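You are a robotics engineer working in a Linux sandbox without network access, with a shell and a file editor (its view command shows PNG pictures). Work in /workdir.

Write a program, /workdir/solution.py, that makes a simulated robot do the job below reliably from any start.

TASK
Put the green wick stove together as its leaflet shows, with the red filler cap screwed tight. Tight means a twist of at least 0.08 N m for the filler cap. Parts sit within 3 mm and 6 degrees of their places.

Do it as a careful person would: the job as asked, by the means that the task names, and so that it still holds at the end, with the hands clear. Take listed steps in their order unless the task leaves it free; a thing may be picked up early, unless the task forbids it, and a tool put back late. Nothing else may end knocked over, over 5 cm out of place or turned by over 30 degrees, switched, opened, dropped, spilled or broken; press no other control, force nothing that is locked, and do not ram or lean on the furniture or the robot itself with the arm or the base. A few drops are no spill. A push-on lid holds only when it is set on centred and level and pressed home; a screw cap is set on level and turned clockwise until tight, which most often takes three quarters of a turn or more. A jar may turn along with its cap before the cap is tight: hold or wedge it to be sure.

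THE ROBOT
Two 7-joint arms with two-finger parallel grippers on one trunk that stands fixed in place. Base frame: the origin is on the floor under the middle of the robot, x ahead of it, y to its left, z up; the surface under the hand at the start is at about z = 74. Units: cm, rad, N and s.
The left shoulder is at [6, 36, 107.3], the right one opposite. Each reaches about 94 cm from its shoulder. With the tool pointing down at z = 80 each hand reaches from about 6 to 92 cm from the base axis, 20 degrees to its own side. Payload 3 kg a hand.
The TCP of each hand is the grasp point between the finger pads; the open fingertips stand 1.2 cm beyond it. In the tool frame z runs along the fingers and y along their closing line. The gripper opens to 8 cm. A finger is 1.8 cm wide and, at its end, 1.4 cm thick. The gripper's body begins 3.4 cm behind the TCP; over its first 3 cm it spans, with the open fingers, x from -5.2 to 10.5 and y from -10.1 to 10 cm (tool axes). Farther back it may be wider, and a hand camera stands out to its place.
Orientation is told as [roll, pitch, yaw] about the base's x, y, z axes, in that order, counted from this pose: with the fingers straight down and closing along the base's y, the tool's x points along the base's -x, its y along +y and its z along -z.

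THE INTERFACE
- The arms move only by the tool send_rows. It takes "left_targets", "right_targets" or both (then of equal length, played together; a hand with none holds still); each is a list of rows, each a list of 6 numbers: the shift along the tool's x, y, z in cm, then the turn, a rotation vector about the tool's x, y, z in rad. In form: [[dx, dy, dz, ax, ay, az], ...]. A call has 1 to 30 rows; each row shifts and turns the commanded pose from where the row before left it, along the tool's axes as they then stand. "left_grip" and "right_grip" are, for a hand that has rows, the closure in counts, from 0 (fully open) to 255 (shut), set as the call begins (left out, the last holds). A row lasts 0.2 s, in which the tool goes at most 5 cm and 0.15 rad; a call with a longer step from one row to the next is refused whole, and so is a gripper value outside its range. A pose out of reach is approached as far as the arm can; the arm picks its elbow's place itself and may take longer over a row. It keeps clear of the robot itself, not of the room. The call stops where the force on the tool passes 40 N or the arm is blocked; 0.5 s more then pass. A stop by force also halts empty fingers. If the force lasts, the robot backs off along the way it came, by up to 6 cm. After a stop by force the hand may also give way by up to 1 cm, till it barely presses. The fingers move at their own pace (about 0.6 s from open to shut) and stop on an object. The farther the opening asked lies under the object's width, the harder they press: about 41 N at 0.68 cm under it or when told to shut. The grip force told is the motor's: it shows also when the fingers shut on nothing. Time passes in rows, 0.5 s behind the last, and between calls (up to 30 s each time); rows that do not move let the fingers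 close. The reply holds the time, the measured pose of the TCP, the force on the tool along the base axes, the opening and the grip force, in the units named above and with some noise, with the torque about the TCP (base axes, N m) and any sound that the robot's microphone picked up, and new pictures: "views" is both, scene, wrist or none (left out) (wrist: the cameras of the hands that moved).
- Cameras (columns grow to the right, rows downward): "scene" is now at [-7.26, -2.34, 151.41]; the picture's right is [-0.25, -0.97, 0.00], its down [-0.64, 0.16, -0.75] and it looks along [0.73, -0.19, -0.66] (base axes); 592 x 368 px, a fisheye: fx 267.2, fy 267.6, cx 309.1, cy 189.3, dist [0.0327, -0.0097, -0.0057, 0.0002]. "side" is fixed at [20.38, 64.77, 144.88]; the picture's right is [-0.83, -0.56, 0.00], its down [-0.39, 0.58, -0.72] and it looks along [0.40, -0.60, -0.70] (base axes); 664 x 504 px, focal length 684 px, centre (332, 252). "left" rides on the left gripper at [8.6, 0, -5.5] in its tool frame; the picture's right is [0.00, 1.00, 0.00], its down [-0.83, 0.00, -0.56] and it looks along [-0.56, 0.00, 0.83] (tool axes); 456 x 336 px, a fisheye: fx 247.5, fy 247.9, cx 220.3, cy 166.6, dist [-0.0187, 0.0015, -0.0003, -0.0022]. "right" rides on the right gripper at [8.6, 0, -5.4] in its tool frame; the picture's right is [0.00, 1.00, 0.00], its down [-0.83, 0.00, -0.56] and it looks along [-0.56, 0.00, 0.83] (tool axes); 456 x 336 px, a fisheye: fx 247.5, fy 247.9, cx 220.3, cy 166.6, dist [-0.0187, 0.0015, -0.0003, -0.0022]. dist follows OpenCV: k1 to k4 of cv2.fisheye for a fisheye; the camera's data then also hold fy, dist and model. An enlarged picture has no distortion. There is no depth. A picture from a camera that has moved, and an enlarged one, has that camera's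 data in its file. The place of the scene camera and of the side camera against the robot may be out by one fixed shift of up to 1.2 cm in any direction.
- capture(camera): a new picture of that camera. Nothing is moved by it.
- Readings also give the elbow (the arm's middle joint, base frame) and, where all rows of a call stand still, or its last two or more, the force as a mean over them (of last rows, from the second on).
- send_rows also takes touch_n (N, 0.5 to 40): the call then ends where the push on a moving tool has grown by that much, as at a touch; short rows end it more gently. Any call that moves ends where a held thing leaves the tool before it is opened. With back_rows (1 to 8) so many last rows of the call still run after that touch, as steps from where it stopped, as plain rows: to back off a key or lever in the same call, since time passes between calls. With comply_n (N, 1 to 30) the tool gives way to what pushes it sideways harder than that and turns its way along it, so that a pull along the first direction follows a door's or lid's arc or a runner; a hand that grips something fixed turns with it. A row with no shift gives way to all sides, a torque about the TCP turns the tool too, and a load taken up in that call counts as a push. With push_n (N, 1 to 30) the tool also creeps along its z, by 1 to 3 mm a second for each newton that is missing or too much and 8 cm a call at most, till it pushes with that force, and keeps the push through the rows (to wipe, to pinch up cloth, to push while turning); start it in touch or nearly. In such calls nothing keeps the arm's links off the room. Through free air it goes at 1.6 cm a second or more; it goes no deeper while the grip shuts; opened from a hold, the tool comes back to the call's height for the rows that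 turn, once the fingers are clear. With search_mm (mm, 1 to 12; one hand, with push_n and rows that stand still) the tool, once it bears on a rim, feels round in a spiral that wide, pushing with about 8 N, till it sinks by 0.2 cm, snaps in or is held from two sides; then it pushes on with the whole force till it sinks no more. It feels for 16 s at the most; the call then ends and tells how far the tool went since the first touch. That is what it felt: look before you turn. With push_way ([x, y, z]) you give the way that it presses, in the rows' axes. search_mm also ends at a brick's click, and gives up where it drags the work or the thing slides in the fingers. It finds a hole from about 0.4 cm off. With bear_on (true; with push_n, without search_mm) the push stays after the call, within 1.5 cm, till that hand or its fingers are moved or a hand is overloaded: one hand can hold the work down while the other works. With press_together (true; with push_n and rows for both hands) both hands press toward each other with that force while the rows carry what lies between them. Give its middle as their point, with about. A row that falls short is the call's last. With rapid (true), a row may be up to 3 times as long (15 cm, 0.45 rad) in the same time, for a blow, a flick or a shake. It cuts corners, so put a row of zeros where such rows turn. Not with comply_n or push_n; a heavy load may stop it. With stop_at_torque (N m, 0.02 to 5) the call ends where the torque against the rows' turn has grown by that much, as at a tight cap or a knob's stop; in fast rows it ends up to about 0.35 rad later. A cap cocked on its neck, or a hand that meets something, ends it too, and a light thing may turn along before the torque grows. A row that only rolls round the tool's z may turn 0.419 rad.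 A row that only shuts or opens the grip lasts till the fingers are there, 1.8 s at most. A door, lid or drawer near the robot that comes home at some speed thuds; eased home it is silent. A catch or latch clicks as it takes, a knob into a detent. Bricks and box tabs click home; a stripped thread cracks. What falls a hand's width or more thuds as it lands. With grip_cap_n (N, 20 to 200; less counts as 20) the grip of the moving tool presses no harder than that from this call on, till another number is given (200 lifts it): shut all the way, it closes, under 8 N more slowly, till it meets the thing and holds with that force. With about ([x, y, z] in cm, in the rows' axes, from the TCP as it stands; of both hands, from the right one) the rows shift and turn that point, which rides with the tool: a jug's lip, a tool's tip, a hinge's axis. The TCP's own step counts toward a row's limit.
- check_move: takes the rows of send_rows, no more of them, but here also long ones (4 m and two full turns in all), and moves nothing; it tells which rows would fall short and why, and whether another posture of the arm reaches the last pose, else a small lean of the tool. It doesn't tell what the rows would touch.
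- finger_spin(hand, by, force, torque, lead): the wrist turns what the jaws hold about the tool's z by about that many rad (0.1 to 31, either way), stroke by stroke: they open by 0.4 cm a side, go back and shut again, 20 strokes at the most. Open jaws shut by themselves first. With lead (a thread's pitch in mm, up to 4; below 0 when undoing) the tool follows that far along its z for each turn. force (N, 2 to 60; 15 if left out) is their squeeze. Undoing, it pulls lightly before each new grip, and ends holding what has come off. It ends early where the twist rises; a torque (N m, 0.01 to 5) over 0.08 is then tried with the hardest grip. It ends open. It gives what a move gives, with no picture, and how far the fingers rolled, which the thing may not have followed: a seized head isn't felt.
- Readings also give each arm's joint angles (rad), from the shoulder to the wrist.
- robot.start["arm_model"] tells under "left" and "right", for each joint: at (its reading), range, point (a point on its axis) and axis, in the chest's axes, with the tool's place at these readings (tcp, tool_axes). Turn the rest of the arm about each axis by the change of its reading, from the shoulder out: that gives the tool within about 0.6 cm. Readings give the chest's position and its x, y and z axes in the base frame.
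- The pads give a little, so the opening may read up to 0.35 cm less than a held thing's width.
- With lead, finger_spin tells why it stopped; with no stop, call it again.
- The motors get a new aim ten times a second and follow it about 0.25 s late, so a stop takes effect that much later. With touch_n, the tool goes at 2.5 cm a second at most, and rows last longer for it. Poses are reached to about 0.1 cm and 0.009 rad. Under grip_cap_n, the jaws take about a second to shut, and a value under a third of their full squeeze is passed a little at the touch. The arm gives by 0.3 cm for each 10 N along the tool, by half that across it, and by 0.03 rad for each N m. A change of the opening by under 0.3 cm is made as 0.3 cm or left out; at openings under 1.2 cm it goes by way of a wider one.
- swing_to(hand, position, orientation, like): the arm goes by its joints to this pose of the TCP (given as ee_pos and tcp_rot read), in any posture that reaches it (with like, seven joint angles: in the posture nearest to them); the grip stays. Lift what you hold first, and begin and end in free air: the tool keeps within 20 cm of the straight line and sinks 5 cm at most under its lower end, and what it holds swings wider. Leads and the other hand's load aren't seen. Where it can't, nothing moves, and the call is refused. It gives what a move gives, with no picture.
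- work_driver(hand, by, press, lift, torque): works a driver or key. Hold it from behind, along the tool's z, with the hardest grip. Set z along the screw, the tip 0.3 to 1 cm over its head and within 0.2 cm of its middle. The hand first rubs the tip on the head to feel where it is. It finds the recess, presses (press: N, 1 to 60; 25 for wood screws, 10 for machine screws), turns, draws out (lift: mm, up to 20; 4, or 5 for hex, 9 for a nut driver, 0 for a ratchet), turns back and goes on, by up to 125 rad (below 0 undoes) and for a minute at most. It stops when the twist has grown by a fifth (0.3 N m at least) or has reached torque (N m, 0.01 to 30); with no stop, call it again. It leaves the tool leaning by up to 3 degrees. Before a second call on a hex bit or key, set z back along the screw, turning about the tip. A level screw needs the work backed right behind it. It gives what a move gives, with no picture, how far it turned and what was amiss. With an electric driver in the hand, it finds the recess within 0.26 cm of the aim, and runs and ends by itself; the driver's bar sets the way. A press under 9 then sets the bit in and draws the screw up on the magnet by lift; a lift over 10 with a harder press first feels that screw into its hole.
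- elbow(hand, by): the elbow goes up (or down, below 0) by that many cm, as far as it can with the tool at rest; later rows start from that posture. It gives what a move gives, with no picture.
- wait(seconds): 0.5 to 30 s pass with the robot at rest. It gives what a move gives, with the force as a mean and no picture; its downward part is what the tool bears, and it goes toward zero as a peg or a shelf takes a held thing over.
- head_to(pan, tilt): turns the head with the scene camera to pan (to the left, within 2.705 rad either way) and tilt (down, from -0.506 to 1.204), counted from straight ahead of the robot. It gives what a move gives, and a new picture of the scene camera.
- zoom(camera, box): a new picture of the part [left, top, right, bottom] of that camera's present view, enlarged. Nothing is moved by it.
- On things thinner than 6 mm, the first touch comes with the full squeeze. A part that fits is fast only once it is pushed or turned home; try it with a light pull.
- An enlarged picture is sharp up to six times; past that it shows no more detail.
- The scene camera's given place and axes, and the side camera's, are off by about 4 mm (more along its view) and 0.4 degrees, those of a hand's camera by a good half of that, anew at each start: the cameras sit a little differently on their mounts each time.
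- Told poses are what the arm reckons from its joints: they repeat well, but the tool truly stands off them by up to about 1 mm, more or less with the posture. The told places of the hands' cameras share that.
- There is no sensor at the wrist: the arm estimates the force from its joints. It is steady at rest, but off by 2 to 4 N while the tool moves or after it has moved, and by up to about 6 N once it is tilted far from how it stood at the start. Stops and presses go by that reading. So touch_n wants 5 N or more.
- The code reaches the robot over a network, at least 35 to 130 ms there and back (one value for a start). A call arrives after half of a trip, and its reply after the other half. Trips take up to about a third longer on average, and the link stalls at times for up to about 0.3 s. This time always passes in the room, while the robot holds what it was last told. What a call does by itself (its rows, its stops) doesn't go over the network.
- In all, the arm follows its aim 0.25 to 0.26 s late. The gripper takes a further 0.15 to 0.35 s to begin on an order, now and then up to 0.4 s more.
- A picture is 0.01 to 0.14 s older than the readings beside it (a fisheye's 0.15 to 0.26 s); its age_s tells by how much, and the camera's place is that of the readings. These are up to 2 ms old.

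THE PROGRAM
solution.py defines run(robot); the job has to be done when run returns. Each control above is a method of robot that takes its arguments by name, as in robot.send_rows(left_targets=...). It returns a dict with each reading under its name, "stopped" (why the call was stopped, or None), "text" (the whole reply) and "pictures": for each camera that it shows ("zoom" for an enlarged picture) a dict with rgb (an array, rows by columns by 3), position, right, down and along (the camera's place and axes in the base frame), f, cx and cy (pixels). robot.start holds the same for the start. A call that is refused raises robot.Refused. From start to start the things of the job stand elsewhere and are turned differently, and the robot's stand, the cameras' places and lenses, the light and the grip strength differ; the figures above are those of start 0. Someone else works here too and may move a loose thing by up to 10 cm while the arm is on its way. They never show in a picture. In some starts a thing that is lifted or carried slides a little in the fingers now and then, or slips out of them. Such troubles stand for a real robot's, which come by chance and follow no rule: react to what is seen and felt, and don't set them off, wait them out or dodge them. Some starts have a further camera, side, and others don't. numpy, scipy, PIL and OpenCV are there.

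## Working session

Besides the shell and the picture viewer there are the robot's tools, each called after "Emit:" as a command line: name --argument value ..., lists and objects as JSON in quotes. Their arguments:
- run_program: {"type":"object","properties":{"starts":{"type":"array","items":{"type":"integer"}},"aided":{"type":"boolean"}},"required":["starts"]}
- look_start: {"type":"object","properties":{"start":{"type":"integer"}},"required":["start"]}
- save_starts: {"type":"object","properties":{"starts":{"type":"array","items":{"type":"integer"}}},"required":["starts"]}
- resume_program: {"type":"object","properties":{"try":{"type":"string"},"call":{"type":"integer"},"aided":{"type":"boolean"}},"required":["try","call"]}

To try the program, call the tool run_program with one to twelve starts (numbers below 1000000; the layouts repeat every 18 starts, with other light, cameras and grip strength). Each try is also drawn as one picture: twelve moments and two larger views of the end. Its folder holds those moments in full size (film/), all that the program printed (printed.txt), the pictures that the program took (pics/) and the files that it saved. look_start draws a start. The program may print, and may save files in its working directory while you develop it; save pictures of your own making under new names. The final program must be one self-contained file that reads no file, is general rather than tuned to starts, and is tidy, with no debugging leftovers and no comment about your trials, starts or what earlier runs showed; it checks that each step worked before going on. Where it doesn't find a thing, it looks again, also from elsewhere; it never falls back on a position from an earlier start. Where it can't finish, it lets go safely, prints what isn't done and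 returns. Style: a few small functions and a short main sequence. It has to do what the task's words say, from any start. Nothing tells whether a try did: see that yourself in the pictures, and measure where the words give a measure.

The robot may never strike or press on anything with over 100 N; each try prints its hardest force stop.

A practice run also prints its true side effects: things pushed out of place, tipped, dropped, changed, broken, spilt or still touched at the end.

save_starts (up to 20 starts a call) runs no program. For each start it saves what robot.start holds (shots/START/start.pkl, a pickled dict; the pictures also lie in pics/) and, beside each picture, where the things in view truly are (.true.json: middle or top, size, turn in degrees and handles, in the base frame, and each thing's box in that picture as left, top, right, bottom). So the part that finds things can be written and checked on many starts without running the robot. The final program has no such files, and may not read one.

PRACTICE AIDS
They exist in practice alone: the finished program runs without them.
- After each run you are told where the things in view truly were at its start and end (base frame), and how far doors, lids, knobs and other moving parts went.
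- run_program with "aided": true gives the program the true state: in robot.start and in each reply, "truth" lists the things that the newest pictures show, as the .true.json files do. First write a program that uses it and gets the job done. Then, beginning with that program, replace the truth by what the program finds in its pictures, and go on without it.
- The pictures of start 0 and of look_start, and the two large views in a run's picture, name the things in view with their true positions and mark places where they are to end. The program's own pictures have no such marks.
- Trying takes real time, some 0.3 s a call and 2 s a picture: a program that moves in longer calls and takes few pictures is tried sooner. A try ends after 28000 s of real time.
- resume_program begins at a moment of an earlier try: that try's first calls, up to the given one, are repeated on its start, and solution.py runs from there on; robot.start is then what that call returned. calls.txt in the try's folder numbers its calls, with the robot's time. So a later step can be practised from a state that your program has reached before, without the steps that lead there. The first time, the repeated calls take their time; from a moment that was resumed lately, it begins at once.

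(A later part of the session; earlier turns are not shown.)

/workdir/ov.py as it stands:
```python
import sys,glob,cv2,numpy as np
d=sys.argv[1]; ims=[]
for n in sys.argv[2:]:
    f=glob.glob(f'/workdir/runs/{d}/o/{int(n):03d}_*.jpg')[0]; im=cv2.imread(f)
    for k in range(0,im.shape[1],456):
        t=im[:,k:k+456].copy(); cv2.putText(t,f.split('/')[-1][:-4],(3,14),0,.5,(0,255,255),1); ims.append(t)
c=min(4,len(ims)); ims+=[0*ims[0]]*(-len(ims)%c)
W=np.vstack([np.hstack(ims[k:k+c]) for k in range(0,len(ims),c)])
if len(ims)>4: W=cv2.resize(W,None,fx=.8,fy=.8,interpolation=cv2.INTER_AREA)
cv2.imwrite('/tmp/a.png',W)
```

```bash
cd /workdir && for s in 6 9; do echo == $s; grep -v "track_base\|#.* spot" runs/017_start$s/log.txt | sed -n '/outer chimney/,$p' | cut -c1-230 | tail -100; done
```

```text
== 6
[203 351s]   #46 confirm outer chimney 0.74 [ 81.26 -19.42  77.03] tilt 90.4 err [ 0.06 -0.02  0.13] true tilt 90
[207 357s]   #47 confirm outer chimney 0.79 [ 81.27 -19.4   77.07] tilt 89.1 err [0.07 0.   0.17] true tilt 90
[211 362s]   #48 examine outer chimney 0.77 [ 81.23 -19.53  81.54] tilt 88.9 err [0.03 0.07 0.14] true tilt 90
[211 362s] examine foot in tool [4.65 0.02 0.62] axis [-1.   -0.01 -0.02] opening 5.64
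[216 370s]   #49 examine outer chimney 0.84 [ 68.55 -20.17  80.57] tilt 90.7 err [0.25 0.03 0.17] true tilt 91
[216 370s] examine foot in tool [ 4.83 -0.04  0.56] axis [-1.   -0.01 -0.01] opening 5.64
[218 374s]    stop send_rows stopped in row 10 (right hand): TOUCH [[1.4, 2.6, 1.6]]
[221 378s] let_go
[229 387s]   #50 inspect outer chimney 0.71 [ 68.52 -19.85  77.81] tilt 90.1 err [ 0.22 -0.05  0.01] true tilt 90
[229 387s]   #51 inspect outer chimney 0.71 [ 68.52 -19.85  77.81] tilt 90.1 err [ 0.22 -0.05  0.01] true tilt 90
[229 387s]   #52 inspect outer chimney 0.72 [ 68.49 -19.84  77.81] tilt 89.9 err [ 0.19 -0.04  0.01] true tilt 90
[229 387s] is_seated outer chimney False [  9.97 -20.72   2.92]
[230 387s] plan outer chimney right spot grip [0.6 0.  4.6] 90.0 pick [ 68.48 -19.84  78.41] lean 0 heading -30 wound -1.6 place [ 66.92 -20.07  78.24] lean 0 heading -30 wound -1.6
[235 397s]   #53 confirm outer chimney 0.78 [ 68.5  -19.79  77.88] tilt 90.6 err [0.2  0.01 0.08] true tilt 90
[239 403s]   #54 confirm outer chimney 0.78 [ 68.46 -19.85  77.86] tilt 90.3 err [ 0.16 -0.05  0.06] true tilt 90
[243 407s]   #55 examine outer chimney 0.76 [ 68.4  -19.79  82.44] tilt 90.9 err [0.1  0.01 0.24] true tilt 90
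[243 407s] examine foot in tool [-4.44  0.01  0.47] axis [1.   0.   0.01] opening 5.68
[247 411s]   #56 examine outer chimney 0.79 [ 66.92 -20.1   80.73] tilt 90.1 err [ 0.02 -0.    0.23] true tilt 89
[247 411s] examine foot in tool [-4.45 -0.01  0.4 ] axis [1.   0.01 0.01] opening 5.68
[249 414s]    stop send_rows stopped in row 9 (right hand): TOUCH [[1.8, 2.1, -0.1]]
[252 418s] let_go
[260 428s]   #57 inspect outer chimney 0.69 [ 67.05 -19.96  77.89] tilt 90.5 err [ 0.15 -0.06  0.09] true tilt 90
[260 428s]   #58 inspect outer chimney 0.67 [ 67.06 -19.86  77.81] tilt 89.5 err [0.16 0.04 0.01] true tilt 90
[260 428s]   #59 inspect outer chimney 0.69 [ 66.98 -19.92  77.8 ] tilt 90.7 err [ 0.08 -0.02  0.  ] true tilt 90
[260 428s] is_seated outer chimney False [  8.46 -20.83   2.86]
[261 428s] plan outer chimney right spot grip [0.6 0.  4.6] 90.0 pick [ 66.99 -19.92  78.4 ] lean 1 heading -30 wound -1.6 place [ 66.92 -20.07  78.24] lean 0 heading -30 wound -1.6
[265 437s]   #60 confirm outer chimney 0.77 [ 67.03 -19.9   77.88] tilt 90.6 err [ 0.13 -0.    0.08] true tilt 90
[269 443s]   #61 confirm outer chimney 0.79 [ 67.   -19.97  77.86] tilt 90.5 err [ 0.1  -0.07  0.06] true tilt 90
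[273 448s]   #62 examine outer chimney 0.78 [ 66.97 -19.83  82.32] tilt 90.5 err [0.07 0.07 0.12] true tilt 90
[273 448s] examine foot in tool [-4.41  0.09  0.63] axis [ 1.   -0.01 -0.  ] opening 5.72
[277 451s]   #63 examine outer chimney 0.79 [ 66.88 -20.    80.72] tilt 90.4 err [ 0.08 -0.    0.22] true tilt 89
[277 451s] examine foot in tool [-4.41  0.05  0.47] axis [ 1.   -0.01  0.01] opening 5.71
[279 455s]    stop send_rows stopped in row 8 (right hand): TOUCH [[0.8, 0.6, -0.8]]
[282 459s] let_go
[290 468s]   #64 inspect outer chimney 0.69 [ 67.24 -19.73  77.9 ] tilt 90.5 err [ 0.24 -0.03  0.1 ] true tilt 90
[290 468s]   #65 inspect outer chimney 0.68 [ 67.22 -19.77  77.79] tilt 90.5 err [ 0.22 -0.07 -0.01] true tilt 90
[290 468s]   #66 inspect outer chimney 0.69 [ 67.24 -19.73  77.9 ] tilt 90.6 err [ 0.24 -0.03  0.1 ] true tilt 90
[290 468s] is_seated outer chimney False [  8.71 -20.63   3.05]
[291 468s] plan outer chimney right spot grip [ 0.6 -0.   4.6] 90.0 pick [ 67.23 -19.72  78.5 ] lean 1 heading -30 wound -1.6 place [ 66.92 -20.07  78.24] lean 0 heading -30 wound -1.6
[296 478s]   #67 confirm outer chimney 0.77 [ 67.25 -19.7   77.85] tilt 90.5 err [ 0.25 -0.    0.05] true tilt 90
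[300 484s]   #68 confirm outer chimney 0.79 [ 67.2  -19.67  77.96] tilt 90.7 err [0.2  0.03 0.16] true tilt 90
[304 489s]   #69 examine outer chimney 0.76 [ 67.15 -19.63  82.34] tilt 90.0 err [ 0.05 -0.03  0.04] true tilt 90
[304 489s] examine foot in tool [-4.48 -0.06  0.61] axis [ 1.    0.01 -0.01] opening 5.75
[308 493s]   #70 examine outer chimney 0.78 [ 66.91 -20.02  80.78] tilt 91.1 err [ 0.11 -0.02  0.18] true tilt 90
[308 493s] examine foot in tool [-4.46  0.02  0.43] axis [ 1.   -0.    0.01] opening 5.75
[310 496s]    stop send_rows stopped in row 9 (right hand): TOUCH [[2.9, 2.5, 0.0]]
[313 501s] let_go
[321 510s]   #71 inspect outer chimney 0.69 [ 67.02 -20.13  77.91] tilt 90.6 err [0.22 0.07 0.11] true tilt 90
[321 510s]   #72 inspect outer chimney 0.66 [ 66.99 -20.1   77.79] tilt 89.3 err [ 0.19  0.1  -0.01] true tilt 90
[321 510s]   #73 inspect outer chimney 0.69 [ 67.   -20.08  77.87] tilt 89.5 err [0.2  0.12 0.07] true tilt 90
[321 510s] is_seated outer chimney False [  8.52 -21.02   3.06]
[322 510s] plan outer chimney right spot grip [ 0.6 -0.   4.6] 90.0 pick [ 67.02 -20.13  78.51] lean 1 heading -30 wound -1.6 place [ 66.92 -20.07  78.24] lean 0 heading -30 wound -1.6
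[327 520s]   #74 confirm outer chimney 0.77 [ 67.03 -20.11  77.86] tilt 90.5 err [0.23 0.09 0.06] true tilt 90
[331 526s]   #75 confirm outer chimney 0.79 [ 66.97 -20.1   77.9 ] tilt 90.7 err [0.17 0.1  0.1 ] true tilt 90
[335 531s]   #76 examine outer chimney 0.79 [ 66.86 -20.06  82.47] tilt 91.1 err [0.06 0.04 0.17] true tilt 90
[335 531s] examine foot in tool [-4.42 -0.    0.65] axis [1.   0.   0.01] opening 5.75
[339 534s]   #77 examine outer chimney 0.79 [ 66.98 -20.1   80.71] tilt 90.0 err [0.08 0.   0.21] true tilt 89
[339 534s] examine foot in tool [-4.42  0.01  0.64] axis [1.   0.01 0.01] opening 5.75
[341 538s]    stop send_rows stopped in row 8 (right hand): TOUCH [[1.0, 3.3, -0.3]]
[344 542s] let_go
[352 551s]   #78 inspect outer chimney 0.69 [ 66.93 -20.15  77.89] tilt 90.4 err [0.23 0.05 0.09] true tilt 90
[352 551s]   #79 inspect outer chimney 0.68 [ 66.94 -20.13  77.88] tilt 90.7 err [0.24 0.07 0.08] true tilt 90
[352 551s]   #80 inspect outer chimney 0.70 [ 66.9  -20.11  77.88] tilt 89.3 err [0.2  0.09 0.08] true tilt 90
[352 551s] is_seated outer chimney False [  8.38 -21.02   3.05]
[353 551s] plan outer chimney right spot grip [0.6 0.  4.6] 90.0 pick [ 66.89 -20.11  78.48] lean 1 heading -30 wound -1.6 place [ 66.92 -20.07  78.24] lean 0 heading -30 wound -1.6
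[358 561s]   #81 confirm outer chimney 0.76 [ 66.94 -20.13  77.83] tilt 90.6 err [0.24 0.07 0.03] true tilt 90
[362 567s]   #82 confirm outer chimney 0.79 [ 66.87 -20.11  77.94] tilt 90.7 err [0.17 0.09 0.14] true tilt 90
[366 573s]   #83 examine outer chimney 0.75 [ 66.86 -20.07  82.21] tilt 89.5 err [0.06 0.03 0.01] true tilt 90
[366 573s] examine foot in tool [-4.52 -0.04  0.8 ] axis [ 1.    0.01 -0.02] opening 5.75
[370 576s]   #84 examine outer chimney 0.76 [ 66.87 -20.08  80.65] tilt 90.3 err [ 0.07  0.02 -0.05] true tilt 91
[370 576s] examine foot in tool [-4.53 -0.06  0.82] axis [ 1.    0.01 -0.02] opening 5.75
[372 580s]    stop send_rows stopped in row 11 (right hand): TOUCH [[-0.3, -0.4, -0.6]]
[375 584s] let_go
[383 593s]   #85 inspect outer chimney 0.69 [ 66.83 -20.42  77.76] tilt 90.2 err [0.23 0.08 0.06] true tilt 90
[383 593s]   #86 inspect outer chimney 0.69 [ 66.83 -20.44  77.8 ] tilt 90.3 err [0.23 0.06 0.1 ] true tilt 90
[383 593s]   #87 inspect outer chimney 0.67 [ 66.82 -20.48  77.66] tilt 90.3 err [ 0.22  0.02 -0.04] true tilt 90
[383 593s] is_seated outer chimney False [  8.26 -21.45   2.94]
[384 593s] plan outer chimney right spot grip [ 0.6 -0.   4.6] 90.0 pick [ 66.83 -20.44  78.4 ] lean 0 heading -31 wound -1.6 place [ 66.92 -20.07  78.24] lean 0 heading -30 wound -1.6
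[388 603s]   #88 confirm outer chimney 0.76 [ 66.79 -20.42  77.77] tilt 90.5 err [0.19 0.08 0.07] true tilt 90
[392 609s]   #89 confirm outer chimney 0.78 [ 66.78 -20.43  77.81] tilt 90.4 err [0.18 0.07 0.11] true tilt 90
[396 614s]   #90 examine outer chimney 0.79 [ 66.75 -20.34  82.33] tilt 90.8 err [0.15 0.06 0.13] true tilt 90
[396 614s] examine foot in tool [-4.42  0.04  0.44] axis [1. 0. 0.] opening 5.75
[400 617s]   #91 examine outer chimney 0.79 [ 66.91 -20.16  80.7 ] tilt 90.0 err [0.11 0.04 0.2 ] true tilt 89
[400 617s] examine foot in tool [-4.43  0.04  0.38] axis [1. 0. 0.] opening 5.75
[402 621s]    stop send_rows stopped in row 9 (right hand): TOUCH [[-1.8, -0.1, 0.0]]
[405 625s] let_go
[411 633s]   #92 inspect outer chimney 0.71 [ 66.98 -20.12  77.9 ] tilt 90.7 err [ 0.18 -0.02  0.1 ] true tilt 90
[411 633s]   #93 inspect outer chimney 0.71 [ 66.98 -20.13  77.9 ] tilt 90.7 err [ 0.18 -0.03  0.1 ] true tilt 90
[411 633s]   #94 inspect outer chimney 0.70 [ 66.95 -20.11  77.89] tilt 89.3 err [ 0.15 -0.01  0.09] true tilt 90
[411 633s] is_seated outer chimney False [  8.47 -21.03   3.07]
[412 633s] plan outer chimney right spot grip [ 0.6 -0.   4.6] 90.0 pick [ 66.97 -20.12  78.5 ] lean 1 heading -30 wound -1.6 place [ 66.92 -20.07  78.24] lean 0 heading -30 wound -1.6
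[417 643s]   #95 confirm outer chimney 0.76 [ 66.95 -20.1   77.88] tilt 90.4 err [ 0.15 -0.    0.08] true tilt 90
[421 649s]   #96 confirm outer chimney 0.79 [ 66.91 -20.1   77.91] tilt 90.5 err [ 0.11 -0.    0.11] true tilt 90
[425 654s]   #97 examine outer chimney 0.80 [ 66.85 -20.07  82.35] tilt 90.8 err [0.05 0.03 0.15] true tilt 90
[425 654s] examine foot in tool [-4.44  0.08  0.58] axis [ 1.   -0.01  0.  ] opening 5.76
[429 657s]   #98 examine outer chimney 0.80 [ 66.93 -20.11  80.62] tilt 90.0 err [0.13 0.09 0.12] true tilt 89
[429 657s] examine foot in tool [-4.45  0.08  0.54] axis [ 1.   -0.    0.01] opening 5.76
[431 661s]    stop send_rows stopped in row 9 (right hand): TOUCH [[-0.2, 0.9, 2.4]]
[434 665s] let_go
[438 671s] END ['filler cap', 'burner ring', 'inner chimney'] 76cpu
== 9
[283 494s]   #67 inspect outer chimney 0.67 [ 65.18 -21.    76.92] tilt 89.3 err [-0.22 -0.1   0.02] true tilt 90
[306 528s]   #72 inspect outer chimney 0.68 [ 65.14 -21.    76.96] tilt 90.2 err [-0.26 -0.1   0.06] true tilt 90
[306 528s]   #73 inspect outer chimney 0.67 [ 65.14 -21.    76.96] tilt 90.2 err [-0.26 -0.1   0.06] true tilt 90
[306 528s]   #74 inspect outer chimney 0.68 [ 65.14 -21.    76.96] tilt 90.2 err [-0.26 -0.1   0.06] true tilt 90
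[306 528s] is_seated outer chimney False [ 12.56 -16.4    2.08]
[307 528s] plan outer chimney right spot grip [0.6 0.  4.6] 90.0 pick [ 65.14 -21.    77.56] lean 0 heading 0 wound -1.0 place [41.92 15.54 78.29] lean 0 heading 150 wound 0.9
[312 539s]   #75 confirm outer chimney 0.72 [ 65.23 -20.96  76.9 ] tilt 89.7 err [-0.17 -0.06 -0.  ] true tilt 90
[316 545s]   #76 confirm outer chimney 0.79 [ 65.21 -20.95  77.06] tilt 89.3 err [-0.19 -0.05  0.16] true tilt 90
[318 549s]    stop send_rows stopped in row 4 (right hand): the held thing left the tool; the commanded pose is now the measured one [[-1.1, 1.3, 0.3]]
[318 549s] TROUBLE the right hand did not get there: stopped in row 4 (right hand): the held thing left the tool; the commanded pose is now the measured one
[321 554s] recover
[329 563s]   #77 inspect outer chimney 0.13 [ 64.96 -21.17  74.49] tilt 85.2 err [-0.44  4.33 -2.41] true tilt 90
[329 563s]   #78 inspect outer chimney 0.61 [ 65.13 -25.57  76.98] tilt 92.9 err [-0.27 -0.07  0.08] true tilt 90
[329 563s]   #79 inspect outer chimney 0.44 [ 64.67 -25.51  76.  ] tilt 94.3 err [-0.73 -0.01 -0.9 ] true tilt 90
[345 581s]   #82 inspect outer chimney 0.60 [ 65.15 -25.5   76.73] tilt 85.7 err [-0.25 -0.   -0.17] true tilt 90
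[345 581s]   #83 inspect outer chimney 0.68 [ 65.17 -25.55  76.89] tilt 89.5 err [-0.23 -0.05 -0.01] true tilt 90
[345 581s]   #84 inspect outer chimney 0.68 [ 65.12 -25.54  76.92] tilt 91.4 err [-0.28 -0.04  0.02] true tilt 90
[355 591s] survey
[363 611s]   #92 inspect outer chimney 0.67 [ 65.13 -25.51  76.93] tilt 89.3 err [-0.27 -0.01  0.03] true tilt 90
[363 611s]   #93 inspect outer chimney 0.64 [ 65.05 -25.52  76.79] tilt 92.6 err [-0.35 -0.02 -0.11] true tilt 90
[363 611s]   #94 inspect outer chimney 0.67 [ 65.13 -25.53  76.9 ] tilt 89.1 err [-0.27 -0.03 -0.  ] true tilt 90
[379 638s]   #97 inspect outer chimney 0.04 [ 63.75 -33.89  76.44] tilt 92.1 err [-1.65 -8.39 -0.46] true tilt 90
[379 638s]   #98 inspect outer chimney 0.16 [ 66.09 -34.2   78.07] tilt 127.0 err [ 0.69 -8.7   1.17] true tilt 90
[379 638s]   #99 inspect outer chimney 0.28 [ 65.39 -30.42  74.69] tilt 90.0 err [-0.01 -4.92 -2.21] true tilt 90
[395 661s]   #102 inspect outer chimney 0.69 [ 65.1  -25.51  76.95] tilt 90.2 err [-0.3  -0.01  0.05] true tilt 90
[395 661s]   #103 inspect outer chimney 0.69 [ 65.1  -25.52  76.95] tilt 90.3 err [-0.3  -0.02  0.05] true tilt 90
[395 661s]   #104 inspect outer chimney 0.69 [ 65.1  -25.51  76.95] tilt 90.2 err [-0.3  -0.01  0.05] true tilt 90
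[395 661s] is_seated outer chimney False [ 12.47 -20.85   2.09]
[396 661s] plan outer chimney right spot grip [0.58 0.   4.76] 75.0 pick [ 65.26 -25.52  77.53] lean 15 heading -1 wound -1.0 place [ 53.73 -21.72  78.2 ] lean 15 heading 150 wound 1.5
[401 672s]   #105 confirm outer chimney 0.70 [ 65.19 -25.51  76.95] tilt 89.3 err [-0.21 -0.01  0.05] true tilt 90
[405 679s]   #106 confirm outer chimney 0.76 [ 65.21 -25.49  77.07] tilt 89.4 err [-0.19  0.01  0.17] true tilt 90
[409 684s]   #107 examine outer chimney 0.75 [ 65.13 -25.57  81.52] tilt 89.8 err [-0.17 -0.07  0.12] true tilt 90
[409 684s] examine foot in tool [ 4.43 -0.    1.82] axis [-0.97 -0.   -0.26] opening 5.63
[414 693s]   #108 examine outer chimney 0.80 [ 53.7  -21.71  80.6 ] tilt 90.1 err [-0.1  -0.11  0.1 ] true tilt 90
[414 693s] examine foot in tool [4.28 0.06 1.81] axis [-0.97 -0.   -0.26] opening 5.63
[416 697s]    stop send_rows stopped in row 8 (right hand): TOUCH [[0.4, -0.2, -0.6]]
[419 701s] let_go
[426 710s]   #109 inspect outer chimney 0.69 [ 53.97 -21.57  77.83] tilt 89.5 err [-0.23 -0.07  0.03] true tilt 90
[426 710s]   #110 inspect outer chimney 0.69 [ 53.97 -21.57  77.83] tilt 89.5 err [-0.23 -0.07  0.03] true tilt 90
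[426 710s]   #111 inspect outer chimney 0.69 [ 53.97 -21.57  77.83] tilt 89.5 err [-0.23 -0.07  0.03] true tilt 90
[426 710s] is_seated outer chimney False [  9.94 -19.24   2.9 ]
[427 710s] plan outer chimney right spot grip [ 0.6 -0.   4.6] 90.0 pick [ 53.97 -21.57  78.43] lean 0 heading 150 wound 1.5 place [ 53.87 -21.8   78.22] lean 0 heading 150 wound 1.5
[431 720s]   #112 confirm outer chimney 0.80 [ 54.   -21.58  77.88] tilt 89.6 err [-0.2  -0.08  0.08] true tilt 90
[435 726s]   #113 confirm outer chimney 0.82 [ 54.02 -21.59  77.91] tilt 89.5 err [-0.18 -0.09  0.11] true tilt 90
[439 731s]   #114 examine outer chimney 0.82 [ 54.01 -21.67  82.42] tilt 89.3 err [-0.09 -0.07  0.12] true tilt 90
[439 731s] examine foot in tool [4.75 0.05 0.45] axis [-1.    0.01 -0.  ] opening 5.69
[444 735s]   #115 examine outer chimney 0.83 [ 53.85 -21.77  80.58] tilt 90.5 err [-0.15 -0.07  0.18] true tilt 91
[444 735s] examine foot in tool [4.74 0.06 0.45] axis [-1. -0.  0.] opening 5.69
[446 739s]    stop send_rows stopped in row 9 (right hand): TOUCH [[0.3, 1.6, 0.6]]
[449 743s] let_go
[455 751s]   #116 inspect outer chimney 0.67 [ 53.84 -21.68  77.84] tilt 89.7 err [-0.16 -0.08  0.04] true tilt 90
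[455 751s]   #117 inspect outer chimney 0.68 [ 53.82 -21.7   77.82] tilt 89.6 err [-0.18 -0.1   0.02] true tilt 90
[455 751s]   #118 inspect outer chimney 0.70 [ 53.83 -21.61  77.86] tilt 90.5 err [-0.17 -0.01  0.06] true tilt 90
[455 751s] is_seated outer chimney False [  9.8  -19.29   2.93]
[456 751s] plan outer chimney right spot grip [0.6 0.  4.6] 90.0 pick [ 53.83 -21.62  78.46] lean 1 heading 150 wound 1.5 place [ 53.87 -21.8   78.22] lean 0 heading 150 wound 1.5
[461 761s]   #119 confirm outer chimney 0.79 [ 53.89 -21.65  77.87] tilt 89.6 err [-0.11 -0.05  0.07] true tilt 90
[465 768s]   #120 confirm outer chimney 0.82 [ 53.92 -21.64  77.92] tilt 89.6 err [-0.08 -0.04  0.12] true tilt 90
[469 772s]   #121 examine outer chimney 0.82 [ 53.92 -21.79  82.44] tilt 89.3 err [-0.08 -0.09  0.14] true tilt 90
[469 772s] examine foot in tool [4.77 0.02 0.39] axis [-1.    0.01  0.  ] opening 5.71
[473 776s]   #122 examine outer chimney 0.83 [ 53.88 -21.77  80.6 ] tilt 89.9 err [-0.12 -0.07  0.1 ] true tilt 90
[473 776s] examine foot in tool [4.72 0.03 0.44] axis [-1.  0.  0.] opening 5.71
[475 780s]    stop send_rows stopped in row 9 (right hand): TOUCH [[-0.1, 0.4, -1.2]]
[478 784s] let_go
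[486 793s]   #123 inspect outer chimney 0.67 [ 53.95 -21.49  77.89] tilt 89.5 err [-0.25 -0.09  0.09] true tilt 90
[486 793s]   #124 inspect outer chimney 0.69 [ 53.95 -21.48  77.88] tilt 89.4 err [-0.25 -0.08  0.08] true tilt 90
[486 793s]   #125 inspect outer chimney 0.69 [ 53.95 -21.48  77.89] tilt 89.4 err [-0.25 -0.08  0.09] true tilt 90
[486 793s] is_seated outer chimney False [  9.94 -19.14   2.95]
[487 793s] plan outer chimney right spot grip [0.6 0.  4.6] 90.0 pick [ 53.96 -21.49  78.49] lean 1 heading 150 wound 1.5 place [41.92 15.54 78.29] lean 0 heading 150 wound 0.9
[492 804s]   #126 confirm outer chimney 0.79 [ 54.02 -21.49  77.88] tilt 89.6 err [-0.18 -0.09  0.08] true tilt 90
[496 810s]   #127 confirm outer chimney 0.82 [ 54.06 -21.51  77.98] tilt 89.2 err [-0.14 -0.11  0.18] true tilt 90
[500 815s]   #128 examine outer chimney 0.81 [ 54.01 -21.66  82.42] tilt 89.2 err [-0.09 -0.06  0.22] true tilt 90
[500 815s] examine foot in tool [4.66 0.05 0.57] axis [-1.   -0.   -0.01] opening 5.74
[505 824s]   #129 examine outer chimney 0.79 [41.82 15.54 80.55] tilt 90.1 err [-0.08 -0.16  0.15] true tilt 91
[505 824s] examine foot in tool [4.64 0.05 0.81] axis [-1.    0.   -0.01] opening 5.72
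[507 828s]    stop send_rows stopped in row 10 (right hand): TOUCH [[0.3, -0.2, 1.0]]
[510 832s] let_go
[522 852s]   #130 inspect outer chimney 0.74 [42.15 15.83 77.83] tilt 89.8 err [0.05 0.03 0.03] true tilt 90
[522 852s]   #131 inspect outer chimney 0.73 [42.15 15.83 77.84] tilt 89.8 err [0.05 0.03 0.04] true tilt 90
[522 852s]   #132 inspect outer chimney 0.74 [42.1  15.83 77.81] tilt 90.2 err [0.   0.03 0.01] true tilt 90
[522 852s] is_seated outer chimney False [-1.51 18.27  2.91]
[528 866s] plan outer chimney right spot grip [0.  0.  7.9] 45.0 pick [39.29 17.49 77.85] lean 45 heading 150 wound 0.8 place [41.25 17.7  82.84] lean 45 heading 60 wound -0.7
[533 875s]   #133 confirm outer chimney 0.73 [42.01 15.72 77.89] tilt 89.5 err [-0.09 -0.08  0.09] true tilt 90
[537 881s]   #134 confirm outer chimney 0.69 [42.03 15.79 77.87] tilt 89.6 err [-0.07 -0.01  0.07] true tilt 90
[541 886s]   #135 examine outer chimney 0.71 [42.   15.71 82.28] tilt 90.1 err [-0.1  -0.09  0.08] true tilt 90
[541 886s] examine foot in tool [5.61 0.13 5.56] axis [-0.71 -0.   -0.7 ] opening 5.78
[546 895s]   #136 examine outer chimney 0.73 [41.23 17.63 82.48] tilt 0.8 err [-0.07 -0.07 -0.02] true tilt 0
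[546 895s] examine foot in tool [5.6  0.14 5.61] axis [-0.71 -0.01 -0.71] opening 5.78
[548 899s]    stop send_rows stopped in row 10 (right hand): TOUCH [[-0.2, 0.3, 2.2]]
[551 903s] let_go
[563 929s]   #137 inspect outer chimney 0.88 [41.38 17.73 79.48] tilt 0.3 err [-0.02  0.03 -0.02] true tilt 0
[563 929s] is_seated outer chimney False [-6.24 22.51 -0.04]
[564 929s] plan outer chimney left final grip [0.  0.  7.9] 0.0 pick [41.4  17.72 82.78] lean 0 heading -69 wound 0.1 place [47.83 -4.73 90.4 ] lean 0 heading -89 wound -0.0
[569 935s]   #138 confirm outer chimney 0.86 [41.38 17.74 79.48] tilt 0.2 err [-0.02  0.04 -0.02] true tilt 0
[573 941s]   #139 confirm outer chimney 0.84 [41.38 17.76 79.51] tilt 0.2 err [-0.02  0.06  0.01] true tilt 0
[577 946s]   #140 examine outer chimney 0.81 [41.34 17.71 83.95] tilt 0.1 err [0.04 0.01 0.05] true tilt 0
[577 946s] examine foot in tool [-0.01  0.02  7.93] axis [-0. -0. -1.] opening 5.8
[578 948s]    stop send_rows stopped in row 3 (left hand): the held thing left the tool; the commanded pose is now the measured one [[-0.4, -0.7, -0.1]]
[578 948s] TROUBLE the left hand did not get there: stopped in row 3 (left hand): the held thing left the tool; the commanded pose is now the measured one
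[581 952s] recover
[584 957s] END ['filler cap', 'burner ring', 'inner chimney'] 112cpu
```

```bash
cd /workdir && sed -n '41,200p' runs/017_start4/log.txt | cut -c1-200 | head -120; python ov.py 017_start4 3
```

```text
[110 238s] is_seated burner ring False [-4.71 16.48 -0.2 ]
[111 238s] plan burner ring left final grip [-0.  -0.   2.7] 0.0 pick [36.78 11.35 77.41] lean 3 heading -84 wound 0.0 place [41.83 -4.97 84.8 ] lean 0 heading -103 wound -0.2
[116 244s]   #26 confirm burner ring 0.75 [36.68 11.32 75.9 ] tilt 3.7 err [-0.02 -0.08 -0.2 ] true tilt 0
[120 249s]   #27 confirm burner ring 0.76 [36.7  11.39 75.97] tilt 3.9 err [-0.   -0.01 -0.13] true tilt 0
[124 254s]   #28 examine burner ring 0.83 [36.65 11.4  80.55] tilt 0.2 err [ 0.05 -0.   -0.05] true tilt 0
[124 254s] examine foot in tool [0.02 0.06 2.56] axis [ 0.05 -0.04 -1.  ] opening 3.11
[129 260s]   #29 examine burner ring 0.82 [41.8  -5.01 87.68] tilt 2.1 err [ 0.1  -0.01 -0.02] true tilt 2
[129 260s] examine foot in tool [-0.07 -0.    2.62] axis [ 0.05 -0.01 -1.  ] opening 3.07
[131 261s]   #30 track_base stove base 0.72 [41.56 -5.   79.3 ] tilt 0.1 err [ 0.06 -0.1   0.  ] true tilt 0
[134 268s]    stop send_rows stopped in row 15 (left hand): TOUCH [[-0.1, -0.8, -2.3]]
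[136 269s]   #31 examine burner ring 0.82 [41.62 -4.92 83.29] tilt 0.2 err [ 0.02 -0.02 -0.01] true tilt 0
[136 269s] examine foot in tool [-0.05 -0.02  2.62] axis [ 0.05 -0.   -1.  ] opening 3.07
[139 273s] let_go
[149 283s]   #32 track_base stove base 0.84 [41.57 -4.94 79.3 ] tilt 0.1 err [ 0.07 -0.04  0.  ] true tilt 0
[149 283s]   #33 inspect burner ring 0.89 [41.61 -4.89 83.36] tilt 0.1 err [0.01 0.01 0.06] true tilt 0
[149 283s] is_seated burner ring True [0.04 0.05 7.25]
[161 303s]   #34 inspect inner chimney 0.75 [ 47.91 -45.77  79.14] tilt 0.5 err [ 0.01 -0.07  0.04] true tilt 0
[161 303s]   #35 inspect inner chimney 0.76 [ 47.89 -45.77  79.14] tilt 0.3 err [-0.01 -0.07  0.04] true tilt 0
[161 303s]   #36 inspect inner chimney 0.76 [ 47.91 -45.75  79.14] tilt 0.8 err [ 0.01 -0.05  0.04] true tilt 0
[161 303s] is_seated inner chimney False [  5.11 -40.95   0.01]
[162 303s] plan inner chimney right final grip [-0.   0.   7.2] 0.0 pick [ 47.89 -45.78  82.08] lean 1 heading 91 wound 1.0 place [41.59 -4.94 89.7 ] lean 0 heading 92 wound 0.1
[167 310s]   #37 confirm inner chimney 0.85 [ 47.92 -45.96  79.44] tilt 1.5 err [ 0.02 -0.26  0.34] true tilt 0
[171 315s]   #38 confirm inner chimney 0.80 [ 47.91 -46.02  79.5 ] tilt 3.0 err [ 0.01 -0.32  0.4 ] true tilt 0
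[175 320s]   #39 examine inner chimney 0.84 [ 47.88 -45.97  83.92] tilt 1.7 err [-0.02 -0.27  0.32] true tilt 0
[175 320s] examine foot in tool [0.19 0.07 6.95] axis [ 0.01 -0.02 -1.  ] opening 3.99
[180 329s]   #40 examine inner chimney 0.83 [41.51 -4.87 91.68] tilt 0.3 err [ 0.01 -0.27  0.38] true tilt 2
[180 329s] examine foot in tool [0.19 0.08 6.94] axis [ 0.01 -0.01 -1.  ] opening 3.99
[182 331s]   #41 track_base stove base 0.60 [41.54 -5.31 79.3 ] tilt 0.0 err [ 0.04 -0.41  0.  ] true tilt 0
[185 337s]    stop send_rows stopped in row 15 (right hand): TOUCH [[-0.6, 1.7, 1.0]]
[187 338s]   #42 examine inner chimney 0.80 [41.6  -5.24 87.15] tilt 0.3 err [ 0.   -0.24  0.35] true tilt 2
[187 338s] examine foot in tool [0.15 0.07 6.92] axis [ 0.02 -0.01 -1.  ] opening 3.99
[190 341s]   #43 examine inner chimney 0.84 [41.61 -5.31 90.14] tilt 0.8 err [ 0.11 -0.21  0.34] true tilt 2
[190 341s] examine foot in tool [ 0.14 -0.03  6.91] axis [ 0.02 -0.   -1.  ] opening 3.99
[192 343s]   #44 track_base stove base 0.55 [41.53 -5.29 79.3 ] tilt 0.0 err [ 0.03 -0.39  0.  ] true tilt 0
[195 348s]    stop send_rows stopped in row 15 (right hand): TOUCH [[-0.6, 1.8, 0.9]]
[197 350s]   #45 examine inner chimney 0.80 [41.58 -5.25 87.14] tilt 0.4 err [ 0.08 -0.25  0.34] true tilt 2
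[197 350s] examine foot in tool [ 0.1  -0.07  6.94] axis [ 0.02 -0.   -1.  ] opening 3.99
[200 353s]   #46 examine inner chimney 0.84 [41.56 -5.32 90.15] tilt 0.2 err [ 0.06 -0.22  0.35] true tilt 2
[200 353s] examine foot in tool [ 0.15 -0.06  6.95] axis [ 0.02  0.   -1.  ] opening 3.99
[202 354s]   #47 track_base stove base 0.58 [41.55 -5.31 79.3 ] tilt 0.0 err [ 0.05 -0.31  0.  ] true tilt 0
[205 360s]    stop send_rows stopped in row 15 (right hand): TOUCH [[-0.2, 3.1, 0.3]]
[207 361s]   #48 examine inner chimney 0.81 [41.57 -5.28 87.12] tilt 0.5 err [ 0.07 -0.18  0.32] true tilt 2
[207 361s] examine foot in tool [ 0.1  -0.05  6.96] axis [ 0.02 -0.   -1.  ] opening 3.99
[210 364s]   #49 examine inner chimney 0.84 [41.51 -5.33 90.17] tilt 0.3 err [ 0.11 -0.23  0.37] true tilt 2
[210 364s] examine foot in tool [ 0.14 -0.05  6.94] axis [ 0.02 -0.   -1.  ] opening 3.99
[212 366s]   #50 track_base stove base 0.59 [41.55 -5.29 79.3 ] tilt 0.0 err [ 0.05 -0.29  0.  ] true tilt 0
[215 371s]    stop send_rows stopped in row 14 (right hand): TOUCH [[-0.2, 1.1, 0.0]]
[217 372s]   #51 examine inner chimney 0.79 [41.64 -5.24 87.13] tilt 0.4 err [ 0.14 -0.14  0.33] true tilt 2
[217 372s] examine foot in tool [ 0.03 -0.08  6.96] axis [ 0.03  0.   -1.  ] opening 3.99
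[218 374s] TROUBLE the inner chimney does not go into its seat
[223 384s]    stop send_rows stopped in row 17 (right hand): TOUCH [[0.0, 1.0, 1.1]]
[226 388s] let_go
[228 391s] recover
[239 407s]   #52 inspect inner chimney 0.90 [33.54 13.37 79.14] tilt 0.1 err [ 0.04 -0.03  0.04] true tilt 0
[239 407s] is_seated inner chimney False [-7.63 18.82 -0.03]
[240 407s] plan inner chimney left final grip [0.  0.  7.2] 0.0 pick [33.54 13.37 82.09] lean 0 heading -85 wound -0.0 place [41.55 -5.3  89.7 ] lean 0 heading -89 wound 0.1
[245 413s]   #53 confirm inner chimney 0.92 [33.53 13.31 79.1 ] tilt 0.2 err [ 0.03 -0.09 -0.  ] true tilt 0
[249 419s]   #54 confirm inner chimney 0.90 [33.57 13.29 79.09] tilt 0.4 err [ 0.07 -0.11 -0.01] true tilt 0
[251 422s]    stop send_rows stopped in row 5 (left hand): the held thing left the tool; the commanded pose is now the measured one [[0.1, 0.4, -2.0]]
[251 422s] TROUBLE the left hand did not get there: stopped in row 5 (left hand): the held thing left the tool; the commanded pose is now the measured one
[254 426s] recover
[262 435s]   #55 inspect inner chimney 0.89 [33.41 13.36 79.15] tilt 0.1 err [ 0.01 -0.04  0.05] true tilt 0
[262 435s] is_seated inner chimney False [-7.76 18.81 -0.02]
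[263 435s] plan inner chimney left final grip [0.  0.  7.2] 0.0 pick [33.41 13.36 82.1 ] lean 0 heading -89 wound -0.1 place [41.55 -5.3  89.7 ] lean 0 heading -89 wound 0.1
[268 443s]   #56 confirm inner chimney 0.93 [33.41 13.3  79.1 ] tilt 0.2 err [ 0.01 -0.1   0.  ] true tilt 0
[272 448s]   #57 confirm inner chimney 0.91 [33.44 13.3  79.09] tilt 0.4 err [ 0.04 -0.1  -0.01] true tilt 0
[276 453s]   #58 examine inner chimney 0.87 [33.34 13.31 83.65] tilt 0.6 err [ 0.04 -0.09 -0.05] true tilt 1
[276 453s] examine foot in tool [-0.08  0.03  7.2 ] axis [ 0.   -0.01 -1.  ] opening 3.98
[281 458s]   #59 examine inner chimney 0.83 [41.58 -5.25 91.63] tilt 0.3 err [ 0.08 -0.05  0.03] true tilt 0
[281 458s] examine foot in tool [-0.1   0.02  7.19] axis [ 0.01 -0.01 -1.  ] opening 3.98
[283 460s]   #60 track_base stove base 0.82 [41.57 -4.96 79.3 ] tilt 0.0 err [0.07 0.04 0.  ] true tilt 0
[286 466s]    stop send_rows stopped in row 16 (left hand): TOUCH [[-0.7, -0.8, 0.7]]
[288 468s]   #61 examine inner chimney 0.81 [41.57 -4.89 86.74] tilt 0.5 err [ 0.07  0.01 -0.06] true tilt 0
[288 468s] examine foot in tool [-0.07  0.04  7.21] axis [ 0.01 -0.01 -1.  ] opening 3.98
[291 472s] let_go
[301 482s]   #62 track_base stove base 0.81 [41.57 -4.94 79.3 ] tilt 0.0 err [0.07 0.06 0.  ] true tilt 0
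[301 482s]   #63 inspect inner chimney 0.87 [41.54 -4.82 86.76] tilt 0.1 err [ 0.04 -0.02  0.06] true tilt 0
[301 482s] is_seated inner chimney True [-0.02  0.13  7.61]
[312 502s]   #64 inspect outer chimney 0.78 [ 47.21 -25.42  79.55] tilt 0.3 err [ 0.01 -0.22  0.05] true tilt 0
[312 502s] is_seated outer chimney False [  5.   -20.68   0.07]
[313 502s] plan outer chimney right final grip [ 0.  -0.   7.9] 0.0 pick [ 47.21 -25.41  82.85] lean 0 heading -79 wound -2.4 place [41.57 -4.95 90.4 ] lean 0 heading 92 wound 0.1
[318 513s]   #65 confirm outer chimney 0.82 [ 47.17 -25.24  79.68] tilt 0.2 err [-0.03 -0.04  0.18] true tilt 0
[322 518s]   #66 confirm outer chimney 0.60 [ 47.26 -25.31  79.56] tilt 0.9 err [ 0.06 -0.11  0.06] true tilt 0
[326 523s]   #67 examine outer chimney 0.82 [ 47.12 -25.15  84.34] tilt 0.4 err [-0.08  0.15  0.34] true tilt 0
[326 523s] examine foot in tool [ 0.32 -0.04  7.58] axis [ 0.  0. -1.] opening 5.8
[331 533s]   #68 examine outer chimney 0.75 [41.63 -5.13 98.86] tilt 0.2 err [ 0.03 -0.23  0.36] true tilt 0
[331 533s] examine foot in tool [ 0.47 -0.06  7.54] axis [ 0.  0. -1.] opening 5.8
[333 534s]   #69 track_base stove base 0.74 [41.54 -5.29 79.31] tilt 0.1 err [ 0.04 -0.29  0.01] true tilt 0
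[339 546s]   #70 examine outer chimney 0.81 [41.54 -5.47 89.1 ] tilt 0.4 err [ 0.04 -0.37  0.4 ] true tilt 0
[339 546s] examine foot in tool [ 0.62 -0.09  7.51] axis [-0.  0. -1.] opening 5.8
[341 547s]   #71 track_base stove base 0.60 [41.55 -5.31 79.31] tilt 0.1 err [ 0.05 -0.31  0.01] true tilt 0
[344 552s]    stop send_rows stopped in row 9 (right hand): TOUCH [[0.1, 1.7, 0.7]]
[346 553s]   #72 examine outer chimney 0.81 [41.49 -5.3  87.51] tilt 0.4 err [ 0.09 -0.4   0.41] true tilt 0
[346 553s] examine foot in tool [ 0.6  -0.03  7.5 ] axis [-0.  0. -1.] opening 5.8
[349 557s]   #73 examine outer chimney 0.79 [41.53 -5.36 97.26] tilt 0.1 err [ 0.13 -0.36  0.36] true tilt 0
[349 557s] examine foot in tool [ 0.66 -0.13  7.51] axis [-0.01  0.01 -1.  ] opening 5.8
[351 559s]   #74 track_base stove base 0.73 [41.59 -5.28 79.31] tilt 0.1 err [ 0.09 -0.28  0.01] true tilt 0
[357 570s]   #75 examine outer chimney 0.79 [41.45 -5.25 89.17] tilt 0.4 err [ 0.05 -0.35  0.37] true tilt 0
[357 570s] examine foot in tool [ 0.62 -0.08  7.54] axis [-0.  0. -1.] opening 5.8
[359 571s]   #76 track_base stove base 0.62 [41.56 -5.31 79.31] tilt 0.1 err [ 0.06 -0.31  0.01] true tilt 0
[362 576s]    stop send_rows stopped in row 9 (right hand): TOUCH [[-0.3, 0.5, 0.3]]
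[364 577s]   #77 examine outer chimney 0.80 [41.48 -5.31 87.47] tilt 0.2 err [ 0.08 -0.31  0.37] true tilt 0
[364 577s] examine foot in tool [ 0.59 -0.03  7.55] axis [-0. -0. -1.] opening 5.8
[367 581s]   #78 examine outer chimney 0.78 [41.58 -5.34 97.26] tilt 0.2 err [ 0.08 -0.34  0.36] true tilt 0
[367 581s] examine foot in tool [ 0.67 -0.11  7.54] axis [-0.01  0.   -1.  ] opening 5.8
[369 582s]   #79 track_base stove base 0.73 [41.57 -5.28 79.31] tilt 0.1 err [ 0.07 -0.28  0.01] true tilt 0
[375 594s]   #80 examine outer chimney 0.79 [41.47 -5.19 89.06] tilt 0.3 err [ 0.07 -0.39  0.36] true tilt 0
[375 594s] examine foot in tool [ 0.64 -0.03  7.5 ] axis [-0. -0. -1.] opening 5.8
[377 595s]   #81 track_base stove base 0.61 [41.51 -5.31 79.31] tilt 0.1 err [ 0.01 -0.31  0.01] true tilt 0
[380 600s]    stop send_rows stopped in row 9 (right hand): TOUCH [[-0.2, -0.2, -0.5]]
[382 601s]   #82 examine outer chimney 0.80 [41.53 -5.34 87.49] tilt 0.2 err [ 0.03 -0.34  0.39] true tilt 0
[382 601s] examine foot in tool [ 0.63 -0.07  7.51] axis [-0. -0. -1.] opening 5.8
[385 605s]   #83 examine outer chimney 0.79 [41.56 -5.41 97.26] tilt 0.2 err [ 0.06 -0.41  0.36] true tilt 0
[385 605s] examine foot in tool [ 0.65 -0.14  7.53] axis [-0.01  0.01 -1.  ] opening 5.8
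[387 606s]   #84 track_base stove base 0.75 [41.57 -5.29 79.31] tilt 0.1 err [ 0.07 -0.29  0.01] true tilt 0
[393 617s]   #85 examine outer chimney 0.80 [41.5  -5.26 89.03] tilt 0.3 err [ 0.1  -0.36  0.43] true tilt 0
[393 617s] examine foot in tool [ 0.64 -0.08  7.52] axis [-0.01  0.   -1.  ] opening 5.8
[395 619s]   #86 track_base stove base 0.60 [41.54 -5.31 79.31] tilt 0.1 err [ 0.04 -0.31  0.01] true tilt 0
[398 623s]    stop send_rows stopped in row 9 (right hand): TOUCH [[-0.1, 1.3, 1.4]]
[400 624s]   #87 examine outer chimney 0.80 [41.58 -5.33 87.48] tilt 0.2 err [ 0.08 -0.33  0.38] true tilt 0
```

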